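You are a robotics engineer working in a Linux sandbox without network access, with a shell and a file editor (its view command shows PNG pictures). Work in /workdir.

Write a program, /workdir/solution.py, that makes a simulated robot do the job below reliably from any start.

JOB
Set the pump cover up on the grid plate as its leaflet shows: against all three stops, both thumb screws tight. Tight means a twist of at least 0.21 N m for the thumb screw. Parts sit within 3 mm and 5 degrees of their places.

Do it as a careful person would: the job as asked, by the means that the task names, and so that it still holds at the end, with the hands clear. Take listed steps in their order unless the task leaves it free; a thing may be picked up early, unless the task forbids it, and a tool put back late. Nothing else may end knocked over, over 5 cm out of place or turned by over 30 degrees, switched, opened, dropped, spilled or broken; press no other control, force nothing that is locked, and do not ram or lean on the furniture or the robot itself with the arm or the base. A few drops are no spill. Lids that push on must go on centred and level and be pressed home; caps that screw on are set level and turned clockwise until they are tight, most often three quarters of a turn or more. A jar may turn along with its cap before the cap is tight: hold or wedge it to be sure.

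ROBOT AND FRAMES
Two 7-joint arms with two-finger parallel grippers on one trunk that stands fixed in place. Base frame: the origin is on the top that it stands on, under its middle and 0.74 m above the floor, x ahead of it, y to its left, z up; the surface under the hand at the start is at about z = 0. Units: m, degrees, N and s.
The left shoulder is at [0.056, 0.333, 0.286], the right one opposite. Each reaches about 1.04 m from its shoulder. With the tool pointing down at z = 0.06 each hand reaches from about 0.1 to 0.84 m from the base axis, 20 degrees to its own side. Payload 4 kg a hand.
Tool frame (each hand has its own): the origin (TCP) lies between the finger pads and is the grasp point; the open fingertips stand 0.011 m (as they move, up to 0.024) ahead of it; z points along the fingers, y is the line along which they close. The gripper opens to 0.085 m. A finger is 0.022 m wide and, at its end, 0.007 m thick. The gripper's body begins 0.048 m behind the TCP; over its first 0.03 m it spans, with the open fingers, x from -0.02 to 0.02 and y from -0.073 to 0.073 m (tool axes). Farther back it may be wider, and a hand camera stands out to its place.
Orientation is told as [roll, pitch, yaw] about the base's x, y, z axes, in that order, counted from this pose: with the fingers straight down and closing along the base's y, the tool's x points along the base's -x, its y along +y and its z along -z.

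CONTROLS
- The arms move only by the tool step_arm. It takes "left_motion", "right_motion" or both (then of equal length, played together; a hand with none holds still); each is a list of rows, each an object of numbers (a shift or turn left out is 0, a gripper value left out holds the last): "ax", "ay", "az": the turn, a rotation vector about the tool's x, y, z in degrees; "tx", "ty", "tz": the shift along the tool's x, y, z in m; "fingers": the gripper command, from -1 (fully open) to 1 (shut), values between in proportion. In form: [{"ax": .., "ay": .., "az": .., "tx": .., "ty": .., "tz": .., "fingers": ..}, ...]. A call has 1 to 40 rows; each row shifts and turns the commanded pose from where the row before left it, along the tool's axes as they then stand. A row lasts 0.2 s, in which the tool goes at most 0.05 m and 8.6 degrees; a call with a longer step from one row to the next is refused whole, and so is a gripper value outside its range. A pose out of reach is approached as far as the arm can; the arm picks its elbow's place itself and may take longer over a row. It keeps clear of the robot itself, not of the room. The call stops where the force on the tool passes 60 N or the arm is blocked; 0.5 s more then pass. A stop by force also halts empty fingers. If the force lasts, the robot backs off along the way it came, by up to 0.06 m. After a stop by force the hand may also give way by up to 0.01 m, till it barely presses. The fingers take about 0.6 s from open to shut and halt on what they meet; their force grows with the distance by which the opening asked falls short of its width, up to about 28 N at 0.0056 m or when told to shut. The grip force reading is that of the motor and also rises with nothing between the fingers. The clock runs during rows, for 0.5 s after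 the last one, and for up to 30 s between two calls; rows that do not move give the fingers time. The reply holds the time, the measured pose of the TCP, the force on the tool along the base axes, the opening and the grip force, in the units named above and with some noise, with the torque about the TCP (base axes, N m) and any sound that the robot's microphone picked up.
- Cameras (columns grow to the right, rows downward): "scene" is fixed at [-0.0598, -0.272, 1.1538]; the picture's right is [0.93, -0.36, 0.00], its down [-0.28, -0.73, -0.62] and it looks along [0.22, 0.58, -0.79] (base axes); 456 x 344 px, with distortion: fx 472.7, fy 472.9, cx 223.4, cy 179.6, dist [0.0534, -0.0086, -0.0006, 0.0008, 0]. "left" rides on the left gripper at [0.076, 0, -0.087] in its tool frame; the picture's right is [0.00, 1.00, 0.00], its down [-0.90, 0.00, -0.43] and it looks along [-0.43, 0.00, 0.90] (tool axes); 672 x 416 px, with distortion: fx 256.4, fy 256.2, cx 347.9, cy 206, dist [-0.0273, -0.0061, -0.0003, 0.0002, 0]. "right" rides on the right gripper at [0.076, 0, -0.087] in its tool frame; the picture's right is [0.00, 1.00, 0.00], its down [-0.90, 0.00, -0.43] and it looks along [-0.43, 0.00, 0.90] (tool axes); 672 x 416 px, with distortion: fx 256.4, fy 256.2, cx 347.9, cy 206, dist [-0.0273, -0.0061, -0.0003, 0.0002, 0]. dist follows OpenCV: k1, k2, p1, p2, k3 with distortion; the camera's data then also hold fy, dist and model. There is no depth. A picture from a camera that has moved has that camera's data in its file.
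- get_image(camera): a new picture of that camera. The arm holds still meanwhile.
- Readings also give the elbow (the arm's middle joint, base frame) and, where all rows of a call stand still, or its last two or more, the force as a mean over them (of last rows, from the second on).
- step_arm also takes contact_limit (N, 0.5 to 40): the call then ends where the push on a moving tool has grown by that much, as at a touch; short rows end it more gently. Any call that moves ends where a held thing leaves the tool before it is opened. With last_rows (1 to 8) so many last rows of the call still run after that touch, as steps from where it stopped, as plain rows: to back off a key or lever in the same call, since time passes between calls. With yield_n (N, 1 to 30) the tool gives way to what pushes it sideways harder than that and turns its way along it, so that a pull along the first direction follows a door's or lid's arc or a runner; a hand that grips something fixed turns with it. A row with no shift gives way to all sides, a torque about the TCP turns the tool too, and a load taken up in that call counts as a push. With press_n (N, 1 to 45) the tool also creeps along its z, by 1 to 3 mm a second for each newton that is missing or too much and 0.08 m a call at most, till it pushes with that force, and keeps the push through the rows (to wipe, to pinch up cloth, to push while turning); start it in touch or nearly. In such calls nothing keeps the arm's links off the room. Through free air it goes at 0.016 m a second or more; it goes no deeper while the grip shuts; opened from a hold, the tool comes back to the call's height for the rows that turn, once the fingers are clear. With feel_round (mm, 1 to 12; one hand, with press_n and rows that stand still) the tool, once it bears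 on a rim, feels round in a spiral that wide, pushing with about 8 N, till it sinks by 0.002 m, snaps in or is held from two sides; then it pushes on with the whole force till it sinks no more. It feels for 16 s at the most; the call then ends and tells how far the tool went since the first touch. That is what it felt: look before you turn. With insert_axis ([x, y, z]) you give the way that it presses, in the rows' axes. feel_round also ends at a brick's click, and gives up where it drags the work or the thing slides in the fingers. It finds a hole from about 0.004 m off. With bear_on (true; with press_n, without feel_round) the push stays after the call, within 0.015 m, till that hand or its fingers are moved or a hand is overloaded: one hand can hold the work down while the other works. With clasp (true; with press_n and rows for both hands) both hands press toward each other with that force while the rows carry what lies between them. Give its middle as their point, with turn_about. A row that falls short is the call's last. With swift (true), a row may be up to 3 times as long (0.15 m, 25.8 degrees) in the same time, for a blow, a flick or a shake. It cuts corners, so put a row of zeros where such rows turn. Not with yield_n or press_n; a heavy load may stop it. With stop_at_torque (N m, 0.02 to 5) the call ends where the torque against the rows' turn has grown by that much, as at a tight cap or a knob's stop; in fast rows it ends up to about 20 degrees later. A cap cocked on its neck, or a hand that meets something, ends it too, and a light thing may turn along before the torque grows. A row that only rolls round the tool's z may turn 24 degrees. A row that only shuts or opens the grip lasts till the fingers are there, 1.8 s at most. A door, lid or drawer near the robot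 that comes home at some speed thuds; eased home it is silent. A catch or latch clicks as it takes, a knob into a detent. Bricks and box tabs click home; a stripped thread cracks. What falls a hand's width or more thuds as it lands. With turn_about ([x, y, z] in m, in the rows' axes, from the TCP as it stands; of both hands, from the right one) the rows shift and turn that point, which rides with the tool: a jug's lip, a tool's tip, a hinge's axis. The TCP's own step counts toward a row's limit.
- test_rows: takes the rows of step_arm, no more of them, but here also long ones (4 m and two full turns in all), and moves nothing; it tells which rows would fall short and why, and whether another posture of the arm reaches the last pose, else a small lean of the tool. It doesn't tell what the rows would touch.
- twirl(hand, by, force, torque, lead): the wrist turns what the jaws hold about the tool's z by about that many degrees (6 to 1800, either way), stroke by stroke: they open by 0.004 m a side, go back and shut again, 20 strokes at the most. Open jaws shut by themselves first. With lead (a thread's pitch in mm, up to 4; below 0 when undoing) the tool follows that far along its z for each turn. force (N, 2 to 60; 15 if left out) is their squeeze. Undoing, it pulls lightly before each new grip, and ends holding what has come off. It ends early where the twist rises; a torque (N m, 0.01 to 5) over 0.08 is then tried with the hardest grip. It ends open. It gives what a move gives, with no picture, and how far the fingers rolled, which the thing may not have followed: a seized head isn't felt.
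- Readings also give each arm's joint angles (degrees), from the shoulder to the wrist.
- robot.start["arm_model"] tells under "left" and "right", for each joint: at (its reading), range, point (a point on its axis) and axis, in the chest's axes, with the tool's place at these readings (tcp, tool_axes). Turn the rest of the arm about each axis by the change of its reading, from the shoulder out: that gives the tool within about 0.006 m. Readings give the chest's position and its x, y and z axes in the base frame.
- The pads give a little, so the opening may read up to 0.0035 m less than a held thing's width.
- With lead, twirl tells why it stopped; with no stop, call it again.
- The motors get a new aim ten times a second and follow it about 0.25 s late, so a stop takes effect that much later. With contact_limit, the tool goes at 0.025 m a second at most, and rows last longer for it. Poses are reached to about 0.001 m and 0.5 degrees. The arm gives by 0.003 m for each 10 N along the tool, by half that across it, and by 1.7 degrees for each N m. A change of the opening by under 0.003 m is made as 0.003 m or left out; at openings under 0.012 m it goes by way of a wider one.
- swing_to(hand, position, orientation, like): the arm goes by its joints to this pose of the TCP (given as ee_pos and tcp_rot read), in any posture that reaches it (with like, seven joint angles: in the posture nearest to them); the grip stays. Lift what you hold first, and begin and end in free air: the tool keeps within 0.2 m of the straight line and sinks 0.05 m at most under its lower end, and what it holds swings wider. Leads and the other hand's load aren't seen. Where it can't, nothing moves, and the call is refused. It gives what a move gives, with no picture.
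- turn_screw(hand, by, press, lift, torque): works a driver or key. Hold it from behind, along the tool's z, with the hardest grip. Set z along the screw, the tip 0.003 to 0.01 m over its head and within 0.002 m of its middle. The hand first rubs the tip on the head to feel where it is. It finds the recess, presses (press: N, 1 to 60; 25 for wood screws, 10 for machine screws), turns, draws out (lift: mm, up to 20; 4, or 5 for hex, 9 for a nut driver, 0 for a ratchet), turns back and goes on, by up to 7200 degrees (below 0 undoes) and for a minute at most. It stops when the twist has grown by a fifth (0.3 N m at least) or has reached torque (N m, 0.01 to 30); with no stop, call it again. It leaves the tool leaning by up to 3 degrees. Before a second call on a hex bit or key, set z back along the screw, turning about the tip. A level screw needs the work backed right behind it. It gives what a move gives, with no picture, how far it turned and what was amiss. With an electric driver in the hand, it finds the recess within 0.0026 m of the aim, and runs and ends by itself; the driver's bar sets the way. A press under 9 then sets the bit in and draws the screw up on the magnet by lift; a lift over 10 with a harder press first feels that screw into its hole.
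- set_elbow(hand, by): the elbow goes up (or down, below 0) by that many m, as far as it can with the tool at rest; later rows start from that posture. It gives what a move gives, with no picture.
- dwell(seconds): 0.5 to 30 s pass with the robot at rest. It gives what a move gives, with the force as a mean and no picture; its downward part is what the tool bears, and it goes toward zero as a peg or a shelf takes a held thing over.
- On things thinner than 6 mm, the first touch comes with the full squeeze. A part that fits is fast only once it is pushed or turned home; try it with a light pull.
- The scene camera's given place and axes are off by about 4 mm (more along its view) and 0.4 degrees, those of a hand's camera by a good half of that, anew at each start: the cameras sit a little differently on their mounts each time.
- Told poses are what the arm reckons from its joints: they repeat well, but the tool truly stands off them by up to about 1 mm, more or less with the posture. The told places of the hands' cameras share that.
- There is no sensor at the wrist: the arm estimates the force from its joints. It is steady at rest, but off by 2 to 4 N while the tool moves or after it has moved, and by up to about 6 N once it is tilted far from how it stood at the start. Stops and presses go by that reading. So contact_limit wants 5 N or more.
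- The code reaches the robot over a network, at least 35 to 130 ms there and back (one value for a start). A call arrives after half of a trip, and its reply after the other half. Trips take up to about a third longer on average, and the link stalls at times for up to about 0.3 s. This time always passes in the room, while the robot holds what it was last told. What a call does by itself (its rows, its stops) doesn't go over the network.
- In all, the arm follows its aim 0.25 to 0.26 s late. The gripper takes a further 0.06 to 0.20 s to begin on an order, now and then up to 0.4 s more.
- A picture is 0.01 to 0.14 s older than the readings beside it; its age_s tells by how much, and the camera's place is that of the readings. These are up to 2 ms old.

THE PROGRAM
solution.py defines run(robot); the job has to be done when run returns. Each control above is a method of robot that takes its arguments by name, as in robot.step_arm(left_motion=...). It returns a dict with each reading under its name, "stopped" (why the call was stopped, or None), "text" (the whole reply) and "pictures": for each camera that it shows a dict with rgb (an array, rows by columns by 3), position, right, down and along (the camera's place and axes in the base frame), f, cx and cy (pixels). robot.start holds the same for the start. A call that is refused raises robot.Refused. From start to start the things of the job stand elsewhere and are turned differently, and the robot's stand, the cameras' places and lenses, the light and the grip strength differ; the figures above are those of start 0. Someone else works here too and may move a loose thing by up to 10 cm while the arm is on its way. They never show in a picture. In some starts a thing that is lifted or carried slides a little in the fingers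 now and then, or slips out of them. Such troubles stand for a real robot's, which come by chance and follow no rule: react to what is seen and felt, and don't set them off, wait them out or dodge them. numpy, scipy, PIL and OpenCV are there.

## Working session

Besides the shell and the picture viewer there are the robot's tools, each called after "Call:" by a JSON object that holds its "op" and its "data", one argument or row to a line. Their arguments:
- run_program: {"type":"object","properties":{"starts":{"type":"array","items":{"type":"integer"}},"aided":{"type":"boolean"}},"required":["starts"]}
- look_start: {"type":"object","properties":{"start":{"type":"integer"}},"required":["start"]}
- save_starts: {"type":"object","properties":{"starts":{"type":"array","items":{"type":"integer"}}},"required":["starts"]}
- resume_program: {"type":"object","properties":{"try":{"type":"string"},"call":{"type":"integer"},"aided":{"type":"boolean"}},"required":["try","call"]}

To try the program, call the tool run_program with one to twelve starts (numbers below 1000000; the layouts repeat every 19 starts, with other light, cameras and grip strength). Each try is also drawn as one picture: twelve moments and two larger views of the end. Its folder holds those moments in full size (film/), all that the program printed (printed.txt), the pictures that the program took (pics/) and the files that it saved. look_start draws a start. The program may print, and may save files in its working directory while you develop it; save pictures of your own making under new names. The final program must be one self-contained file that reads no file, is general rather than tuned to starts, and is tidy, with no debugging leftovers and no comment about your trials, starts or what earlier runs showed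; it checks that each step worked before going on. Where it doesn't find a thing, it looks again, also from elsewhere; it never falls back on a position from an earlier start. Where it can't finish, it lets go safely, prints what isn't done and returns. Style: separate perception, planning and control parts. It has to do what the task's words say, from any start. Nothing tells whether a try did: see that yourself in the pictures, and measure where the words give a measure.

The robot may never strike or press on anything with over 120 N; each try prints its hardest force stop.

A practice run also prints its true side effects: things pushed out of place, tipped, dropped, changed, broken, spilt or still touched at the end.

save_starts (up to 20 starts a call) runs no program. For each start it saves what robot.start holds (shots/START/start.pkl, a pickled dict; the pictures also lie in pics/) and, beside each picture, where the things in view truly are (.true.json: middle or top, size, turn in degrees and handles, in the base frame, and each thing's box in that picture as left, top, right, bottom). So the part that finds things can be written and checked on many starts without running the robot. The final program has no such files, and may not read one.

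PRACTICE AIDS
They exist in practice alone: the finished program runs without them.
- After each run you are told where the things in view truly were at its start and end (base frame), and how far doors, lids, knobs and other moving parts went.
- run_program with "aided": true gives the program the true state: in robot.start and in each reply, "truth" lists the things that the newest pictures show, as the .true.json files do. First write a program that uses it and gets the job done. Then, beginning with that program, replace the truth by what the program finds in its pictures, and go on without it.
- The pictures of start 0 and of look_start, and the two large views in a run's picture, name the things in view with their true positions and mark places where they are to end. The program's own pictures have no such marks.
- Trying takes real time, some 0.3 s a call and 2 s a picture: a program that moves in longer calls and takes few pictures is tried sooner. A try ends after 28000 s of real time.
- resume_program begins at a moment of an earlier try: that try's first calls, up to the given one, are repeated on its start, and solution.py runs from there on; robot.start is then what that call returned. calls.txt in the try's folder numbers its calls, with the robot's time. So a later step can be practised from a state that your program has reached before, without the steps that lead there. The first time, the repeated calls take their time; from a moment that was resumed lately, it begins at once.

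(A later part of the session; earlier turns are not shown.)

Call:
{"op": "run_program", "data": {
  "starts": [27,28,29,30,31,32,15],
  "aided": true
}}

```text
start 27: the program ran to its end; ended at 1521 s after 664 calls; force stops 0; side effects: none; picture: runs/016_start27/film.png
truly, at the start (base frame, m): blue rest middle [0.107, 0.106, 0.017], turned 67.0 degrees; blue rest middle [0.098, 0.204, 0.017], turned -144.0 degrees; blue rest middle [0.201, 0.317, 0.017], turned -110.0 degrees; red stop middle [0.261, 0.212, 0.008], turned -2.0 degrees; red stop middle [0.387, 0.398, 0.026], turned 53.0 degrees; red stop middle [0.434, 0.213, 0.026], turned 74.0 degrees; cast pump cover middle [0.486, 0.109, 0.017], turned 94.0 degrees; green heel post middle [0.204, 0.103, 0.026], turned -125.0 degrees; target tower middle [0.499, -0.05, 0.017], turned 145.0 degrees; clamp strap middle [0.476, 0.288, 0.006], turned 135.0 degrees; green heel post middle [0.223, -0.102, 0.026], turned 109.0 degrees; target tower middle [0.453, -0.206, 0.041], turned 17.0 degrees; clamp strap middle [0.481, -0.025, 0.006], turned -73.0 degrees; thumb screw middle [0.362, -0.055, 0.01], turned -150.0 degrees; thumb screw middle [0.32, -0.221, 0.01], turned -4.0 degrees; clamp holder middle [0.327, -0.161, 0.012], turned -92.0 degrees
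truly, at the end (base frame, m): red stop middle [0.373, 0.04, 0.029], turned 20.0 degrees; red stop middle [0.373, 0.1, 0.029], turned 83.0 degrees; red stop middle [0.343, 0.131, 0.029], turned 89.0 degrees; cast pump cover middle [0.319, 0.071, 0.053], turned -90.0 degrees; green heel post middle [0.313, -0.02, 0.029], turned 176.0 degrees; target tower middle [0.373, -0.02, 0.044], turned 150.0 degrees; clamp strap middle [0.314, 0.133, 0.05], turned 90.0 degrees; target tower middle [0.373, 0.16, 0.044], turned 30.0 degrees; clamp strap middle [0.313, 0.006, 0.05], turned -90.0 degrees; thumb screw middle [0.313, 0.13, 0.045], turned -101.0 degrees; thumb screw middle [0.313, 0.01, 0.045], turned 159.0 degrees
Setback: a tower did not stay where it was put.
The pump cover is set up.

start 28: the program ran to its end; ended at 1670 s after 694 calls; force stops 0; side effects: none; picture: runs/016_start28/film.png
truly, at the start (base frame, m): blue rest middle [0.446, 0.687, 0.017], turned -130.0 degrees; blue rest middle [0.233, 0.724, 0.01], turned 7.0 degrees; blue rest middle [0.141, 0.427, 0.017], turned 103.0 degrees; red stop middle [0.184, 0.567, 0.026], turned 17.0 degrees; red stop middle [0.288, 0.683, 0.033], turned -83.0 degrees; red stop middle [0.33, 0.553, 0.026], turned 174.0 degrees; cast pump cover middle [0.427, 0.434, 0.017], turned -95.0 degrees; green heel post middle [0.355, 0.552, 0.009], turned 159.0 degrees; target tower middle [0.175, 0.211, 0.041], turned -92.0 degrees; clamp strap middle [0.434, 0.604, 0.006], turned -29.0 degrees; green heel post middle [0.413, 0.326, 0.026], turned 50.0 degrees; target tower middle [0.145, 0.347, 0.041], turned -23.0 degrees; clamp strap middle [0.405, 0.157, 0.006], turned 83.0 degrees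; thumb screw middle [0.206, 0.27, 0.01], turned 116.0 degrees; thumb screw middle [0.262, 0.131, 0.01], turned 148.0 degrees; rest and stop holder middle [0.292, 0.656, 0.01], turned -83.0 degrees
truly, at the end (base frame, m): red stop middle [0.323, 0.39, 0.029], turned 17.0 degrees; red stop middle [0.293, 0.48, 0.029], turned -113.0 degrees; red stop middle [0.323, 0.45, 0.029], turned 145.0 degrees; cast pump cover middle [0.268, 0.421, 0.053], turned -90.0 degrees; green heel post middle [0.263, 0.33, 0.029], turned 73.0 degrees; target tower middle [0.323, 0.51, 0.044], turned -90.0 degrees; clamp strap middle [0.262, 0.356, 0.05], turned -89.0 degrees; green heel post middle [0.263, 0.51, 0.029], turned 109.0 degrees; target tower middle [0.323, 0.33, 0.044], turned -29.0 degrees; clamp strap middle [0.263, 0.484, 0.05], turned 91.0 degrees; thumb screw middle [0.263, 0.36, 0.045], turned 58.0 degrees; thumb screw middle [0.263, 0.48, 0.045], turned -36.0 degrees
Setback: a heel post did not stay where it was put.
Setback: a thumb screw did not stay where it was put.
The pump cover is set up.

start 29: the program ran to its end; ended at 1260 s after 569 calls; force stops 0; side effects: none; picture: runs/016_start29/film.png
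truly, at the start (base frame, m): blue rest middle [0.442, 0.316, 0.017], turned 62.0 degrees; blue rest middle [0.396, 0.363, 0.017], turned -37.0 degrees; blue rest middle [0.074, 0.232, 0.017], turned 170.0 degrees; red stop middle [0.18, 0.195, 0.026], turned 36.0 degrees; red stop middle [0.267, 0.318, 0.033], turned -90.0 degrees; red stop middle [0.433, 0.207, 0.026], turned -161.0 degrees; cast pump cover middle [0.454, 0.062, 0.017], turned 167.0 degrees; green heel post middle [0.386, -0.064, 0.026], turned -106.0 degrees; target tower middle [0.445, -0.102, 0.041], turned 30.0 degrees; clamp strap middle [0.272, 0.4, 0.006], turned -93.0 degrees; green heel post middle [0.183, 0.027, 0.026], turned 1.0 degrees; target tower middle [0.468, 0.156, 0.041], turned -134.0 degrees; clamp strap middle [0.1, -0.01, 0.006], turned 161.0 degrees; thumb screw middle [0.253, -0.09, 0.01], turned -110.0 degrees; thumb screw middle [0.259, -0.222, 0.026], turned -33.0 degrees; rest and stop holder middle [0.267, 0.29, 0.01], turned -90.0 degrees
truly, at the end (base frame, m): blue rest middle [0.283, 0.1, 0.02], turned -81.0 degrees; red stop middle [0.373, 0.04, 0.029], turned 101.0 degrees; red stop middle [0.373, 0.1, 0.029], turned -180.0 degrees; cast pump cover middle [0.319, 0.071, 0.053], turned -90.0 degrees; green heel post middle [0.313, 0.16, 0.029], turned -100.0 degrees; target tower middle [0.445, -0.102, 0.041], turned 30.0 degrees; clamp strap middle [0.267, 0.399, 0.01], turned -46.0 degrees; green heel post middle [0.313, -0.02, 0.029], turned -29.0 degrees; target tower middle [0.468, 0.156, 0.041], turned -134.0 degrees; clamp strap middle [0.313, 0.134, 0.05], turned 90.0 degrees; thumb screw middle [0.253, -0.09, 0.01], turned -110.0 degrees; thumb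 screw middle [0.259, -0.222, 0.026], turned -33.0 degrees
Setback: the right arm was stopped: stopped (right hand): the held thing left the tool; the commanded pose is now the measured one.
Setback: the right hand was stopped: stopped in row 3 (right hand): the held thing left the tool; the commanded pose is now the measured one.
The pump cover is not set up: no way was found to bring the strap at hole (2, 0) into place.
Not in place: strap at hole (2, 0), thumb screw at hole (-2, 0), thumb screw at hole (2, 0), tower at hole (-3, 2), tower at hole (3, 2).
Not tight: thumb screw at hole (-2, 0), thumb screw at hole (2, 0).

start 30: the program ran to its end; ended at 2349 s after 956 calls; force stops 0; side effects: none; picture: runs/016_start30/film.png
truly, at the start (base frame, m): blue rest middle [0.288, 0.432, 0.017], turned -32.0 degrees; blue rest middle [0.069, 0.424, 0.017], turned -86.0 degrees; blue rest middle [0.126, 0.178, 0.017], turned -154.0 degrees; red stop middle [0.073, 0.222, 0.026], turned 16.0 degrees; red stop middle [0.25, 0.415, 0.008], turned -179.0 degrees; red stop middle [0.225, 0.27, 0.026], turned 55.0 degrees; cast pump cover middle [0.42, 0.128, 0.017], turned -82.0 degrees; green heel post middle [0.395, -0.088, 0.026], turned 28.0 degrees; target tower middle [0.214, -0.007, 0.041], turned 17.0 degrees; clamp strap middle [0.418, 0.332, 0.006], turned 158.0 degrees; green heel post middle [0.376, -0.039, 0.026], turned -39.0 degrees; target tower middle [0.153, -0.088, 0.041], turned -145.0 degrees; clamp strap middle [0.443, 0.238, 0.006], turned 172.0 degrees; thumb screw middle [0.267, -0.042, 0.01], turned -103.0 degrees; thumb screw middle [0.273, -0.128, 0.039], turned -90.0 degrees; set-up leaflet middle [0.594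, 0.076, 0.133], turned -90.0 degrees
truly, at the end (base frame, m): blue rest middle [0.233, 0.15, 0.019], turned -3.0 degrees; red stop middle [0.323, 0.15, 0.029], turned -44.0 degrees; red stop middle [0.323, 0.09, 0.029], turned 34.0 degrees; red stop middle [0.293, 0.181, 0.029], turned 56.0 degrees; cast pump cover middle [0.268, 0.121, 0.053], turned -90.0 degrees; green heel post middle [0.263, 0.03, 0.029], turned 74.0 degrees; target tower middle [0.323, 0.03, 0.044], turned 89.0 degrees; clamp strap middle [0.262, 0.056, 0.05], turned -87.0 degrees; green heel post middle [0.263, 0.21, 0.029], turned -9.0 degrees; target tower middle [0.323, 0.21, 0.044], turned -90.0 degrees; clamp strap middle [0.263, 0.184, 0.05], turned 90.0 degrees; thumb screw middle [0.263, 0.06, 0.045], turned -150.0 degrees; thumb screw middle [0.263, 0.18, 0.045], turned -122.0 degrees
Setback: the hand met something on its way to a rest.
Setback: the fingers do not hold the stop.
Setback: a thumb screw did not stay where it was put.
The pump cover is set up.

start 31: the program ran to its end; ended at 1516 s after 647 calls; force stops 0; side effects: none; picture: runs/016_start31/film.png
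truly, at the start (base frame, m): blue rest middle [0.283, 0.531, 0.017], turned -34.0 degrees; blue rest middle [0.133, 0.604, 0.017], turned 58.0 degrees; blue rest middle [0.46, 0.703, 0.017], turned -16.0 degrees; red stop middle [0.094, 0.643, 0.026], turned -61.0 degrees; red stop middle [0.308, 0.696, 0.026], turned 110.0 degrees; red stop middle [0.37, 0.525, 0.026], turned 90.0 degrees; cast pump cover middle [0.458, 0.446, 0.017], turned -161.0 degrees; green heel post middle [0.198, 0.44, 0.026], turned -23.0 degrees; target tower middle [0.504, 0.285, 0.041], turned 73.0 degrees; clamp strap middle [0.19, 0.293, 0.006], turned 105.0 degrees; green heel post middle [0.505, 0.13, 0.026], turned 117.0 degrees; target tower middle [0.176, 0.158, 0.011], turned 161.0 degrees; clamp strap middle [0.438, 0.233, 0.006], turned -153.0 degrees; thumb screw middle [0.34, 0.25, 0.018], turned -52.0 degrees; thumb screw middle [0.278, 0.088, 0.039], turned -90.0 degrees; camera lens middle [0.323, 0.027, 0.021], turned -90.0 degrees
truly, at the end (base frame, m): red stop middle [0.374, 0.4, 0.029], turned -106.0 degrees; red stop middle [0.374, 0.34, 0.029], turned 124.0 degrees; red stop middle [0.343, 0.43, 0.029], turned 76.0 degrees; cast pump cover middle [0.319, 0.371, 0.053], turned -90.0 degrees; green heel post middle [0.313, 0.28, 0.029], turned 37.0 degrees; target tower middle [0.373, 0.46, 0.044], turned 90.0 degrees; clamp strap middle [0.313, 0.306, 0.05], turned -90.0 degrees; green heel post middle [0.313, 0.46, 0.029], turned -122.0 degrees; target tower middle [0.373, 0.28, 0.044], turned 150.0 degrees; clamp strap middle [0.313, 0.433, 0.05], turned 90.0 degrees; thumb screw middle [0.313, 0.31, 0.045], turned -148.0 degrees; thumb screw middle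 [0.313, 0.43, 0.045], turned -125.0 degrees
The pump cover is set up.

start 32: the program ran to its end; ended at 1273 s after 550 calls; force stops 0; side effects: none; picture: runs/016_start32/film.png
truly, at the start (base frame, m): blue rest middle [-0.005, 0.223, 0.017], turned -11.0 degrees; blue rest middle [0.121, 0.181, 0.017], turned 100.0 degrees; blue rest middle [0.38, 0.262, 0.017], turned 72.0 degrees; red stop middle [0.038, 0.19, 0.026], turned -47.0 degrees; red stop middle [0.233, 0.394, 0.026], turned -109.0 degrees; red stop middle [0.383, 0.205, 0.026], turned 171.0 degrees; cast pump cover middle [0.371, 0.091, 0.017], turned -170.0 degrees; green heel post middle [0.165, -0.211, 0.026], turned -87.0 degrees; target tower middle [0.069, -0.089, 0.041], turned -125.0 degrees; clamp strap middle [0.392, 0.345, 0.006], turned -11.0 degrees; green heel post middle [0.357, -0.06, 0.026], turned 155.0 degrees; target tower middle [0.105, 0.085, 0.041], turned -125.0 degrees; clamp strap middle [0.382, -0.137, 0.006], turned -50.0 degrees; thumb screw middle [0.226, -0.047, 0.018], turned -86.0 degrees; thumb screw middle [0.23, -0.176, 0.039], turned -89.0 degrees; set-up leaflet middle [0.548, 0.058, 0.133], turned -90.0 degrees
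truly, at the end (base frame, m): blue rest middle [0.213, 0.07, 0.02], turned -56.0 degrees; blue rest middle [0.243, 0.13, 0.02], turned 86.0 degrees; blue rest middle [0.183, 0.13, 0.02], turned 147.0 degrees; red stop middle [0.273, 0.13, 0.029], turned -77.0 degrees; red stop middle [0.273, 0.07, 0.029], turned -93.0 degrees; red stop middle [0.243, 0.16, 0.029], turned 171.0 degrees; cast pump cover middle [0.371, 0.091, 0.017], turned -170.0 degrees; green heel post middle [0.21, 0.211, 0.009], turned -97.0 degrees; target tower middle [0.069, -0.089, 0.041], turned -125.0 degrees; clamp strap middle [0.392, 0.345, 0.006], turned -11.0 degrees; green heel post middle [0.212, 0.23, 0.009], turned 79.0 degrees; target tower middle [0.105, 0.085, 0.041], turned -125.0 degrees; clamp strap middle [0.382, -0.137, 0.006], turned -50.0 degrees; thumb screw middle [0.226, -0.047, 0.018], turned -86.0 degrees; thumb screw middle [0.23, -0.176, 0.039], turned -89.0 degrees
Setback: a heel post did not stay where it was put.
Setback: a heel post did not stay where it was put.
The pump cover is not set up: no way was found to bring the heel post at hole (-3, 0) into place.
Not in place: heel post at hole (-3, 0), heel post at hole (3, 0), cover at hole (0, 0), strap at hole (-2, 0), strap at hole (2, 0), thumb screw at hole (-2, 0), thumb screw at hole (2, 0), tower at hole (-3, 2), tower at hole (3, 2).
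Not tight: thumb screw at hole (-2, 0), thumb screw at hole (2, 0).

start 15: the program ran to its end; ended at 1405 s after 594 calls; force stops 0; side effects: none; picture: runs/016_start15/film.png
truly, at the start (base frame, m): blue rest middle [0.502, 0.256, 0.017], turned 170.0 degrees; blue rest middle [0.306, 0.216, 0.017], turned 94.0 degrees; blue rest middle [0.152, 0.083, 0.017], turned 122.0 degrees; red stop middle [0.214, 0.236, 0.008], turned 95.0 degrees; red stop middle [0.2, 0.407, 0.026], turned 79.0 degrees; red stop middle [0.473, 0.183, 0.026], turned -103.0 degrees; cast pump cover middle [0.475, 0.07, 0.017], turned -90.0 degrees; green heel post middle [0.48, -0.175, 0.026], turned -50.0 degrees; target tower middle [0.456, -0.072, 0.041], turned 41.0 degrees; clamp strap middle [0.404, 0.113, 0.006], turned 91.0 degrees; green heel post middle [0.182, -0.112, 0.026], turned -176.0 degrees; target tower middle [0.469, -0.017, 0.041], turned -15.0 degrees; clamp strap middle [0.439, -0.047, 0.006], turned 95.0 degrees; thumb screw middle [0.236, -0.068, 0.01], turned -70.0 degrees; thumb screw middle [0.172, -0.186, 0.01], turned -90.0 degrees; rest and stop holder middle [0.323, 0.29, 0.01], turned -90.0 degrees
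truly, at the end (base frame, m): blue rest middle [0.283, 0.1, 0.019], turned 95.0 degrees; blue rest middle [0.313, 0.04, 0.019], turned 106.0 degrees; red stop middle [0.373, 0.04, 0.029], turned 174.0 degrees; red stop middle [0.374, 0.1, 0.029], turned 153.0 degrees; red stop middle [0.343, 0.131, 0.029], turned -87.0 degrees; cast pump cover middle [0.319, 0.072, 0.053], turned -90.0 degrees; green heel post middle [0.313, -0.02, 0.029], turned -35.0 degrees; target tower middle [0.373, -0.02, 0.044], turned 31.0 degrees; clamp strap middle [0.313, 0.133, 0.05], turned 90.0 degrees; green heel post middle [0.313, 0.16, 0.029], turned -116.0 degrees; target tower middle [0.373, 0.16, 0.044], turned 30.0 degrees; clamp strap middle [0.312, 0.006, 0.05], turned -88.0 degrees; thumb screw middle [0.313, 0.01, 0.045], turned 156.0 degrees; thumb screw middle [0.313, 0.13, 0.045], turned 162.0 degrees
The pump cover is set up.
```

```bash
cd /workdir && ls && ls runs | tail -20 && cat build.sh && cat tr.sh && wc -l src/*.py
```

```text
__pycache__
build.sh
dev.py
e1.py
ed.py
ev
exp
ih.py
ih_011_start1.pkl
ih_011_start3.pkl
kin0.py
lib0.py
mem.log
ortho0.py
pairs.pkl
pics
rs.py
runs
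shots
solution.py
src
src_011
src_012
src_013
src_014
src_016
start0
swings.pkl
t.py
t1.py
t10.py
t11.py
t12.py
t13.py
t14.py
t15.py
t16.py
t17.py
t18.py
t19.py
t2.py
t20.py
t21.py
t3.py
t4.py
t5.py
t6.py
t7.py
t8.py
t9.py
tr.sh
tri0.py
tv.py
v
013_start2
013_start4
013_start5
013_start6
013_start7
014_start10
014_start11
014_start12
014_start13
014_start14
014_start8
014_start9
015_start5
016_start15
016_start27
016_start28
016_start29
016_start30
016_start31
016_start32
#!/bin/bash
cd /workdir
cat src/*.py "$@" > solution.py
#!/bin/bash
# brief trace: only the unusual lines
grep -v '^  #' runs/$1/trace.txt | grep -vE 'TEXT|^\[identify.*\] (0\.[7-9]|1\.)[0-9]* T[0-9]* d\[-?[01]\.[0-9], -?[01]\.[0-9], -?[012]\.|^\[in_hand.*\] d\[-?0\.[0-9], -?0\.[0-9], -?[01]\.|^\[release.*d\[-?[01]\.[0-9], -?[01]\.|^\[calib|^\[sighted.*cost [0-5]\.|PRINT Not|^\[bearing' | sed -E 's/rest\[[^ ]* //g; s/ at hole//; s/ T0;/;/g; s/, /,/g; s/^\[towards [0-9.]*s\]/ >/' | awk -v w=${2:-200} '/^== CK/{ck=$3; next} /^\[take_stock/{n++; if(n>1){sub(/holders;.*missing/,"holders missing")} else {print; next}} /^ >/{printf "%s", ck} {print substr($0,1,w)}'
   115 src/00_head.py
   198 src/10_kit.py
   288 src/20_view.py
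   429 src/22_parts.py
    62 src/24_clutter.py
   148 src/26_bench.py
   187 src/30_arm.py
   163 src/32_room.py
   136 src/34_views.py
   147 src/36_holds.py
   282 src/38_moves.py
   223 src/40_arm.py
   129 src/50_look.py
   163 src/52_hand.py
   176 src/54_job.py
  2846 total
```

```bash
cd /workdir && ./tr.sh 016_start29 220 | tail -80
```

```text
[take_stock 38.1s] 22 views,2 holders; rest [-247,129,6]; rest [-294,82,6]; rest [-161,-239,8]; stop [-248,-46,24]; stop [-138,120,16]; stop [-124,-133,16];  post [43,-130,12];  post [133,73,11]; cover [6,142,-8]; strap [80,-213,-10]; strap [-330,-43,-10]; screw [163,-33,-2] T80; screw [277,-34,22] T80; tower [-86,155,44]; tower [171,134,43] T0 missing []
52 > l rest (-0.247,0.129) T0 -> (-1,1) w20 lean 0/0 gap 8.0/8.0 cost 1.7
75 > l rest (-0.294,0.082) T0 -> (-1,-1) w20 lean -0/0 gap 8.0/8.0 cost 2.1
99 > r rest (-0.161,-0.239) T0 -> (1,0) w20 lean -15/-15 gap 8.0/8.0 cost 3.5
NOTE 116 ['heard: thud']
PRINT Setback: the right arm was stopped: stopped (right hand): the held thing left the tool; the commanded pose is now the measured one.
[review 0.1s] GONE [('stop',[0.18,0.195,0.032])]
[search_near 1.7s] stop [-248,-46,24]; stop [-138,120,16];  post [43,-130,12];  post [133,73,11]; cover [6,142,-8]; strap [80,-213,-10]; strap [-330,-43,-10]; screw [163,-33,-2] T80; screw [277,-34,22] T80; tower [-86,15
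[inspect 4.0s] rest[0.0,-0.3,-0.5]0.8
129 > r rest (-0.087,-0.166) T90 -> (1,0) w20 lean -30/60 gap 8.0/7.8 cost 5.8
[identify 0.6s] 0.55 T180 d[-2.8,1.5,0.2] r[111.2,-14.0,-106.5]
[sighted 2.8s] NONE
139 > l rest (-0.089,-0.169) T180 -> bench w20 lean 60/-30 gap 4.0/3.5 cost 9.6
[identify 0.7s] 0.97 T90 d[-4.3,1.9,-0.2] r[-44.3,81.8,44.0]
[release 0.1s] ended d[-4.0,-0.1,-0.1] r[-0.2,0.0,-0.2]
172 > r rest (0.260,0.126) T90 -> (1,0) w20 lean -30/60 gap 8.0/7.8 cost 5.3
199 > l stop (-0.138,0.120) T0 -> (-2,1) w16 lean 0/0 gap 8.0/8.0 cost 1.6
223 > r stop (-0.248,-0.046) T0 -> (-1,2) w16 lean -0/0 gap 8.0/8.0 cost 1.9
247 > l stop (-0.131,-0.103) T90 -> (1,2) w16 lean -30/60 gap 2.5/8.0 cost 6.8
[sighted 2.4s] l stop (-0.130,-0.103) T90 -> (1,2) w16 lean -30/60 gap 4.2/6.5 cost 7.0
274 > r heel post (0.133,0.073) T0 -> (-3,0) w18 lean 0/0 gap 8.0/8.0 cost 1.6
[in_hand 0.1s] d[-0.0,-0.1,7.6] r[-0.0,-0.0,-0.0] like 0.95 agree 0.97
297 > r heel post (0.043,-0.130) T0 -> (3,0) w18 lean 0/0 gap 8.0/8.0 cost 1.2
[search_near 0.2s] cover [6,142,-8]; strap [80,-213,-10]; strap [-330,-43,-10]; screw [163,-33,-2] T80; screw [277,-34,22] T80; tower [-86,155,44]; tower [171,134,43] T0 missing []
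[inspect 3.1s] stop[-0.3,0.4,0.2]0.2 stop[-0.1,0.4,0.0]0.2 stop[-0.0,-0.1,0.0]0.2 post[0.3,0.6,0.9]0.7 post[0.1,-0.0,0.4]0.3
329 > r cover (0.006,0.142) T0 -> (0,0) w34 lean 0/0 gap 8.0/8.0 cost 2.0
357 > r strap (-0.330,-0.043) T0 -> (-2,0) w20 lean -15/-15 gap 8.0/4.0 cost 4.4
PRINT Setback: the right hand was stopped: stopped in row 3 (right hand): the held thing left the tool; the commanded pose is now the measured one.
[search_near 0.7s] strap [80,-213,-10]; screw [163,-33,-2] T80; screw [277,-34,22] T80; tower [-86,155,44]; tower [171,134,43]; strap [-330,-46,-5] T90 missing []
378 > l strap (0.080,-0.213) T0 -> (-2,0) w20 lean -30/-30 gap 8.0/4.2 cost 6.0
403 > NONE
[take_stock 24.1s] 13 views,2 holders missing []
437 > NONE
[take_stock 30.8s] 14 views,2 holders missing []
470 > NONE
[take_stock 24.4s] 14 views,2 holders missing []
504 > NONE
[take_stock 16.2s] 13 views,2 holders missing []
537 > NONE
[take_stock 19.3s] 12 views,2 holders missing []
PRINT The pump cover is not set up: no way was found to bring the strap (2,0) into place.
```

```bash
cd /workdir && cat src/36_holds.py src/38_moves.py
```

```text
# ======================================================================================
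# Planning: ways to hold a part, and room for the hand
# ======================================================================================

@dataclass(frozen=True, eq=False)
class Zone:
    """Where the pads can bear on a part, in millimetres: they close along the y of a frame on it."""
    width: float
    zs: tuple
    xs: tuple = (0, 0)
    frame: Pose = ORIGIN
    cost: float = 0.0
    leans: tuple = tuple(range(-150, 151, 15))


def spun(degrees, x=0.0):
    return level_pose(x * MM, 0, 0, np.radians(degrees))


def endwise(low, high, zs=(-3, 3), xs=(-3, 3)):
    """The zone on two faces that lie across a round part's axis at these heights."""
    return Zone(high - low, zs, xs, Pose((low + high) / 2 * MM * UP, turn_about(0, np.pi / 2)), 2.0, (0,))


SLANTS = tuple(range(-60, 61, 15))
ZONES = {
    REST: [Zone(19.6, (13, 32)), Zone(7.4, (1, 12), cost=1.0), endwise(0, 33)],
    STOP: [Zone(15.8, (13, 48)), Zone(7.4, (1, 12), cost=1.5), endwise(0, 51)],
    POST: [Zone(17.8, (13, 40)), endwise(0, 52)],
    TOWER: [Zone(26, (59.5, 75), (-6, 6)), Zone(30, (59.5, 75), frame=spun(30), cost=1.0), Zone(9.8, (17, 54), cost=0.6)],
    SCREW: [Zone(28, (57, 68)), Zone(15.8, (46, 57), cost=0.5), Zone(7.6, (15, 46), cost=0.8),
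            endwise(57, 69, (7, 14), (-6, 6))],
    STRAP: [Zone(20, (0, 11.8), (-30, 38), leans=SLANTS), Zone(20, (0, 11.8), (-38, 30), spun(180), leans=SLANTS)]
           + [Zone(71.7, (0, 11.8), (-8, 8), spun(spin, 4.05), 2.5, SLANTS) for spin in (90, 270)],
    COVER: [Zone(33.6, (12, 34), frame=spun(spin), cost=0.8 * (spin % 180 != 90), leans=SLANTS[1:-1])
            for spin in range(0, 360, 45)]}
STEEPEST = np.radians(62)
STAND_OFF = 0.08
PAD_HALF_WIDTH, PAD_LENGTH, PALM = 0.011, 0.037, -0.048


@dataclass(frozen=True, eq=False)
class Holds:
    """Places of the TCP in a part's frame that share one orientation and one opening."""
    width: float
    R: np.ndarray
    places: np.ndarray
    costs: np.ndarray


@lru_cache(maxsize=None)
def holds_of(kind):
    """The ways to hold a part so that the pads bear well on it and nothing else of the hand touches it."""
    families = []
    for zone, lean in ((zone, lean) for zone in ZONES[kind] for lean in zone.leans):
        R, width, tip = zone.frame.R @ tool_turn(0, np.radians(lean)), zone.width * MM, fingertip(zone.width * MM)
        contact = zone.frame([(x * MM, 0, z * MM) for x in np.arange(zone.xs[0], zone.xs[1] + 1, 2)
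                              for z in np.arange(zone.zs[0], zone.zs[1] + .1, 1)])
        places = zone.frame([(x * MM, 0, z * MM) for x in np.arange(zone.xs[0] - 28, zone.xs[1] + 29, 2)
                             for z in np.arange(zone.zs[0] - 29, zone.zs[1] + 29, 2)])
        x, _, z = np.moveaxis((contact - places[:, None]) @ R, -1, 0)
        depth = np.minimum(PAD_HALF_WIDTH - np.abs(x), np.minimum(tip - z, z - tip + PAD_LENGTH))
        length = np.max([np.where(depth > 0.001, a, -1).max(1) - np.where(depth > 0.001, a, 1).min(1)
                         for a in (x, z)], 0)
        depth = depth.max(1)
        good = (length > 0.0055) & (depth > 0.003)
        places, length, depth = places[good], length[good], depth[good]
        x, y, z = np.moveaxis((kind.some_skin(2500) - places[:, None]) @ R, -1, 0)
        between = (((np.abs(x) < PAD_HALF_WIDTH + 0.002) & (z < tip + 0.002))
                   | ((np.abs(x) < 0.022) & (z < tip - PAD_LENGTH + 0.001)))
        good = ~(between & ((np.abs(y) > width / 2 + 0.0006) | (z < PALM + 0.004))).any(1)
        costs = zone.cost + 0.008 / (length + 0.001) + 0.004 / depth + 0.7 * (kind.flat and lean != 0)
        if kind is STRAP:
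            costs += 15 * np.abs(places[:, 0] - 0.024)
        if good.any():
            families.append(Holds(width, R, places[good], costs[good]))
    return families


def spins_of(kind, pose):
    """The poses that look the same as this one; for a round part, a ring of them."""
    R = pose.R
    if not kind.facets:
        across = level_across(pose) if 15 < tilt_of(pose) < 165 else unit(np.cross(pose.axis, [1.0, 0.0, 0.0]))
        R = np.column_stack([np.cross(across, pose.axis), across, pose.axis])
    count = kind.facets or 24
    return [Pose(pose.p, R @ turn_about(2, 2 * np.pi * i / count)) for i in range(count)]


class Clearance:
    """How far it is sideways from a point to the nearest thing that stands as high as it."""
    CELL, STEP, FAR = 0.001, 0.002, 0.1
    TIGHT = 0.0015

    def __init__(self, plate, points):
        corners = plate([BENCH_LOW - 0.03, BENCH_HIGH + [0.13, 0.03, 0]])[:, :2]
        self.low = np.array([*corners.min(0), -self.STEP])
        self.size = np.array([self.CELL, self.CELL, self.STEP])
        self.shape = np.array([*np.ptp(corners, axis=0) / self.CELL, 55], int)
        ground = self.low + flat_grid(*(np.arange(count) + 0.5 for count in self.shape[:2]), 1) * self.size
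        heights = np.minimum(room_heights(plate, ground), 1).astype(np.float32)
        np.maximum.at(heights, self.cells(points)[:2], points[:, 2].astype(np.float32))
        heights = cv2.morphologyEx(heights, cv2.MORPH_CLOSE, np.ones((3, 3), np.uint8))
        self.room = np.zeros(self.shape[[2, 0, 1]], np.uint8)
        for level in range(1, self.shape[2]):
            free = (heights < (level - 1) * self.STEP + 0.0005).astype(np.uint8)
            self.room[level] = 2 * np.minimum(cv2.distanceTransform(free, cv2.DIST_L2, 5), self.FAR / self.CELL)

    def cells(self, points):
        index = np.clip((points - self.low) / self.size, 0, self.shape - 1).astype(np.int32)
        return index[..., 0], index[..., 1], index[..., 2]

    def beside(self, points):
        i, j, level = self.cells(points)
        return (self.room[level, i, j] - 1.0) * self.CELL / 2

    def for_hand(self, width, R, places, margin=0.0, coarseness=1):
        """The room round a hand that is just open enough for this width, at each place."""
        points, gaps = hand_skin(width + 2 * self.TIGHT, coarseness)
        points = points @ R.T - (gaps[:, None] + margin) * UP
        points = points[np.argsort(points[:, 2])]
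        room = self.beside(places[:, None] + points[:8]).min(1)
        points = points[points[:, 2] + places[:, 2].min() < self.shape[2] * self.STEP]
        alive = room >= self.TIGHT
        if len(points) and alive.any():
            room[alive] = self.beside(places[alive, None] + points).min(1)
        return room

    def cost(self, width, R, places, exact):
        """What the lack of room costs at each place; infinite where the hand does not fit."""
        room = self.for_hand(width, R, places, coarseness=1 if exact else 4)
        fits = room >= self.TIGHT
        if exact and fits.any() and R[2, 2] > -0.98:
            for back in (STAND_OFF / 3, STAND_OFF):
                room[fits] = np.minimum(room, self.for_hand(width, R, places - back * R[:, 2]))[fits]
            fits = room >= self.TIGHT
        cost = np.where(fits, 0.008 / (np.maximum(room, 0) + self.TIGHT), np.inf)
        if fits.any():
            cost[fits] += 0.5 * (self.for_hand(width, R, places[fits], 0.002, coarseness=4) < self.TIGHT)
        return cost

    def opening(self, width, tool):
        """The opening that leaves as much room inside the fingers as outside them."""
        room = self.for_hand(width, tool.R, tool.p[None])[0]
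        return width + 2 * float(np.clip((self.TIGHT + room) / 2, 0.002, 0.008))


# ======================================================================================
# Planning: which part goes where, and in which hand
# ======================================================================================

@dataclass(frozen=True, eq=False)
class Stance:
    """How the hand stands at one end of a move."""
    part_pose: Pose
    tool: Pose
    posture: np.ndarray
    opening: float

    @property
    def stand_off(self):
        return self.tool.shifted(-STAND_OFF * self.tool.axis)


@dataclass(frozen=True, eq=False)
class Goal:
    """A pose to bring a part to: in a seat of the plate, or else on the bench."""
    pose: Pose
    seat: Seat = None


@dataclass(frozen=True, eq=False)
class Move:
    arm: object
    part: Part
    goal: Goal
    width: float
    pick: Stance
    place: Stance
    cost: float


def cheapest(moves):
    return min((move for move in moves if move), key=lambda move: move.cost, default=None)


class Planner:
    """Plans moves for the bench as it is now. Each arm comes with its free space, and the
    setbacks are (arm, tool pose) pairs that did not work."""
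    EASY = 8.5

    def __init__(self, bench, spaces, setbacks):
        self.bench, self.spaces, self.setbacks = bench, spaces, setbacks
        self.maps = {}

    def clearance(self, *without):
        if without not in self.maps:
            self.maps = {without: Clearance(self.bench.plate, self.bench.obstacles(without))}
        return self.maps[without]

    def reach(self, arm, p, R, rise=TRAVEL_FLOOR + 0.02):
        """Postures from which the arm can come in to these tool poses from travelling height, and rise
        that far from them: each with the index of its pose, and a cost."""
        space, chain = self.spaces[arm], arm.chain
        q, index = chain.postures(p, R, FEW_SWIVELS)
        cost = np.zeros(len(q))
        for back, lift in ((0, 0), (STAND_OFF, 0), (STAND_OFF, None), (0, rise)):
            lift = np.maximum(space.floor_lift(q) + 0.01, 0)[:, None] if lift is None else lift
            q, reached = chain.solve(q, p[index] - back * R[index, :, 2] + lift * UP, R[index], rounds=5)
            gaps = space.gaps(q)
            cost = cost + 0.4 * strain(chain, q) + np.interp(gaps, [0, 0.012, 0.035], [1.1, 0.25, 0])
            good = reached & (chain.slack(q) > MIN_SLACK) & (gaps > 0.001)
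            q, index, cost = q[good], index[good], cost[good]
        for failed, tool in self.setbacks:
            if failed is arm:
                near = np.linalg.norm(p - tool.p, axis=-1) < 0.03
                cost += 1.5 * (near & ((R * tool.R).sum((1, 2)) > 2.85))[index]
        return q, index, cost

    def carry(self, arm, picks, places, costs):
        """The best way between two sets of tool poses, given a table of costs for their pairs: the
        whole cost, and at each end the index of the pose and the posture. None if there is no way."""
        (q0, index0, cost0), (q1, index1, cost1) = self.reach(arm, *picks), self.reach(arm, *places)
        cost0 = cost0 + 0.08 * travel(arm.posture, q0)
        total = costs[index0][:, index1] + cost0[:, None] + cost1 + 0.15 * travel(q0[:, None], q1)
        if not np.isfinite(total).any():
            return None
        a, b = np.unravel_index(np.argsort(total, axis=None)[:240:2], total.shape)
        total = total[a, b] + self.spaces[arm].detour(q0[a], q1[b])
        a, b = a[total.argmin()], b[total.argmin()]
        return total.min(), (index0[a], q0[a]), (index1[b], q1[b])

    def transfer(self, part, goals, stations=(), without=(), limit=np.inf):
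        """The cheapest move that takes a part straight to one of these goals, or None. It starts where
        the part is, or else at one of the stations; some other parts may be thought away."""
        clearance = self.clearance(part, *without)
        starts = [(pose, None) for start in stations or [part] for pose in spins_of(part.kind, start.pose)]
        ends = [(pose, goal) for goal in goals for pose in spins_of(part.kind, goal.pose)]
        families = []
        for holds in holds_of(part.kind):
            picks, places = self.handy(holds, starts, 0.2 if stations else 0.6), self.handy(holds, ends, 0.2)
            if picks and places:
                least = holds.costs.min() + sum(min(way[2] for way in ways) for ways in (picks, places))
                families.append((least, holds, picks, places))
        best = None
        for least, *family in sorted(families, key=lambda family: family[0]):
            if least + 1.5 < (best.cost if best else limit):
                best = cheapest([best, self.best_of(part, clearance, *family)])
        return best

    @staticmethod
    def handy(holds, poses, most_roll):
        """Of these (pose, goal) pairs, those that keep the hand upright enough, each with a cost."""
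        ways = []
        for pose, goal in poses:
            R = pose.R @ holds.R
            tilt, roll = angle_between(R[:, 2], -UP), abs(R[2, 1])
            if tilt < STEEPEST and roll < most_roll:
                ways.append((pose, goal, 1.1 * tilt + 2 * roll))
        return ways

    def best_of(self, part, clearance, holds, *both):
        """The cheapest move with one family of holds and these ways to pick and to place."""
        places, costs, both = holds.places, holds.costs, list(both)
        for exact in (False, True):
            tables = []
            for end, ways in enumerate(both):
                table = np.array([clearance.cost(holds.width, pose.R @ holds.R, pose(places), exact) + cost
                                  for pose, _, cost in ways])
                useful = np.isfinite(table).any(1)
                if not useful.any():
                    return None
                both[end] = list(itertools.compress(ways, useful))
                tables.append(table[useful])
            if not exact:
                worth = [costs + tables[0].min(0) + tables[1].min(0)]
                worth += [worth[0] - table.min(0).clip(0, 9) + table.clip(0, 9).mean(0) for table in tables]
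                keep = np.unique(np.argsort(worth, axis=1)[:, :6])
                places, costs = places[keep], costs[keep]
        costs = costs + tables[0][:, None] + tables[1]
        tools = [(np.array([pose(places[i]) for (pose, *_), i in zip(ways, table.argmin(1))]),
                  np.array([pose.R @ holds.R for pose, *_ in ways])) for ways, table in zip(both, tables)]
        moves = []
        for arm in self.spaces:
            way = self.carry(arm, *tools, costs.min(-1))
            if way:
                cost, (i, q0), (j, q1) = way
                hold, stances = Pose(places[costs[i, j].argmin()], holds.R), []
                for (pose, *_), q in ((both[0][i], q0), (both[1][j], q1)):
                    stances.append(Stance(pose, pose * hold, q, clearance.opening(holds.width, pose * hold)))
                moves.append(Move(arm, part, both[1][j][1], holds.width, *stances, cost))
        return cheapest(moves)

    def upright_over(self, point):
        """For working straight down at a point: the best arm, its tool pose, the shift and turn that lead
        back from there, and the posture at that end. At the edge of an arm's reach the tool comes
        in leaning, and may have to keep a little of that lean."""
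        options = []
        slants = [(0, 0)] + [(side * kept, side * 0.2) for side in (1, -1) for kept in np.radians([0, 1.5, 3])]
        for arm, (kept, lean) in itertools.product(self.spaces, slants):
            across = unit(np.cross(UP, point - arm.chain.shoulder))
            back = np.concatenate([0.06 * UP, lean * across])
            R = rotation(kept * across) @ tool_turn(np.radians(range(0, 360, 30)))
            q, index, costs = self.reach(arm, np.tile(point + back[:3], (len(R), 1)), rotation(back[3:]) @ R, rise=0)
            low, reached = arm.chain.solve(q, point, R[index], rounds=12)
            costs += strain(arm.chain, low) + 0.08 * travel(arm.posture, q) + 80 * abs(kept) + 4 * abs(lean)
            options += [(costs[i], arm, Pose(point, R[index[i]]), back, q[i])
                        for i in np.flatnonzero(reached & (arm.chain.slack(low) > MIN_SLACK))]
        if not options:
            raise Setback("neither arm reaches there")
        return min(options, key=lambda option: option[0])[1:]

    def spare_holes(self, part):
        """Goals in the free holes along the plate's front."""
        if part.kind.flat:
            return []
        depth = -PLATE_TOP if part.kind is SCREW else -PEG_LENGTH
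        goals = [self.goal_of(Seat(part.kind, hole, depth)) for hole in SPARE_HOLES]
        return [goal for goal in goals if not self.in_the_way(Part(part.kind, goal.pose), 0.012)][:3]

    def spare_spots(self, part, shun=(), on_head=False):
        """Goals on the roomiest free spots of the bench, where the part lies on its side or face, or
        else stands on its head."""
        plate, kind = self.bench.plate, part.kind
        tilt = np.radians(180 if on_head else 0 if kind.flat else kind.lying)
        spots = plate(flat_grid(np.arange(-0.28, 0.27, 0.01), np.arange(-0.3, 0.15, 0.01), 0.001 - PLATE_TOP))
        spots = spots.reshape(-1, 3)
        room = self.clearance(part).beside(spots)
        posts = np.array([*(arm.chain.base for arm in self.spaces), MAST_BALLS[0, :3], *shun])
        apart = np.linalg.norm((spots - posts[:, None])[..., :2], axis=-1)
        room = np.minimum(room, apart.min(0) - 0.08)
        cramped = np.maximum(0.33 - apart[:len(self.spaces)].min(0), 0)
        worth = np.where(room > np.linalg.norm(kind.corners - kind.middle, axis=1).max() + 0.005,
                         room - 0.08 * np.linalg.norm(spots - part.middle, axis=1) - 0.4 * cramped, -1)
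        goals = []
        for _ in range(4):
            if worth.max() == -1:
                break
            spot = spots[worth.argmax()]
            worth[np.linalg.norm(spots - spot, axis=1) < 0.07] = -1
            for yaw in np.radians(range(0, 360, 360 if on_head else 30)):
                pose = centred(kind, spot, turn_about(2, yaw) @ turn_about(1, tilt))
                goals.append(Goal(pose.shifted(-pose(kind.corners)[:, 2].min() * UP)))
        return goals

    def goal_of(self, seat):
        return Goal(self.bench.plate * seat.pose, seat)

    def in_the_way(self, part, gap):
        """The movable parts that lie over this one."""
        return [other for other in self.bench.movable() if other is not part and part.lies_under(other, gap)]

    def set_aside(self, part, shun):
        """A move that takes a part, or first what lies on it, to somewhere far from these points."""
        for _ in range(3):
            part = max([part, *self.in_the_way(part, -0.0015)], key=lambda other: other.middle[2])
        holes = [goal for goal in self.spare_holes(part)
                 if all(np.linalg.norm(goal.pose.p - point) > 0.06 for point in shun)]
        return ((part.kind is not SCREW and holes and self.transfer(part, holes))
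                or self.transfer(part, self.spare_spots(part, shun) + holes))

    def by_way_of(self, part, stations, goals):
        """A move to a station from which the part can go on to one of the goals, at the cost of both.
        By turns, the station is tried that is best for the one move and for the other."""
        best, stations = None, list(stations)
        for turn in range(min(12, len(stations))):
            if turn % 2:
                onward = self.transfer(part, goals, stations)
                if onward is None:
                    break
                station = min(stations, key=lambda goal: np.linalg.norm(goal.pose.p - onward.pick.part_pose.p))
                move = self.transfer(part, [station])
            else:
                move = self.transfer(part, stations)
                if move is None:
                    break
                station = move.goal
                onward = self.transfer(part, goals, [station])
            stations.remove(station)
            best = cheapest([best, move and onward and replace(move, cost=move.cost + onward.cost - 3)])
            if best and (turn or best.cost < self.EASY - 2):
                break
        return best

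    def making_room(self, part, goals):
        """A move that takes away a neighbour which keeps the hand from the part or from its goal."""
        ends = [part.middle, goals[0].pose.p]

        def distance(other):
            return min(np.linalg.norm(other.middle - end) for end in ends)

        near = sorted((other for other in self.bench.loose() if other is not part and distance(other) < 0.12),
                      key=distance)
        for crowd in [[other] for other in near[:3]] + [near] * (len(near) > 1):
            onward = self.transfer(part, goals, without=crowd)
            for other in crowd if onward else []:
                move = self.set_aside(other, ends)
                if move:
                    return replace(move, cost=move.cost + onward.cost - 3)
        return None

    def towards(self, seat):
        """The next move on the way to filling a seat, or None."""
        goal = self.goal_of(seat)
        if seat is COVER_SEAT and self.bench.cover_on_rests():
            return self.transfer(self.bench.cover_on_rests(), [goal])
        parts = [part for part in self.bench.loose() if part.kind is seat.kind]
        blockers = self.in_the_way(Part(seat.kind, goal.pose), 0.022 if seat.kind in (COVER, SCREW) else 0.003)
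        if any(blocker not in parts for blocker in blockers) or len(blockers) > 1:
            return cheapest(self.set_aside(blocker, [goal.pose.p]) for blocker in blockers)
        parts = blockers or parts
        free = [part for part in parts if not self.in_the_way(part, -0.0015)]
        if not free:
            return cheapest(self.set_aside(other, [part.middle, goal.pose.p])
                            for part in parts for other in self.in_the_way(part, -0.0015))
        best = None
        for part in sorted(free, key=lambda part: tilt_of(part.pose)):
            best = cheapest([best, self.transfer(part, [goal], limit=best.cost if best else np.inf)])
        for part in free:
            holes = self.spare_holes(part)
            for plan in (lambda: self.by_way_of(part, holes, [goal]),
                         lambda: self.making_room(part, [goal, *holes]),
                         lambda: self.by_way_of(part, self.spare_spots(part), [goal, *holes])):
                if best is None or best.cost > self.EASY:
                    best = cheapest([best, plan()])
        return best or cheapest(self.by_way_of(part, self.spare_spots(part, on_head=True), self.spare_spots(part))
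                                for part in free if tilt_of(part.pose) > 135)
```

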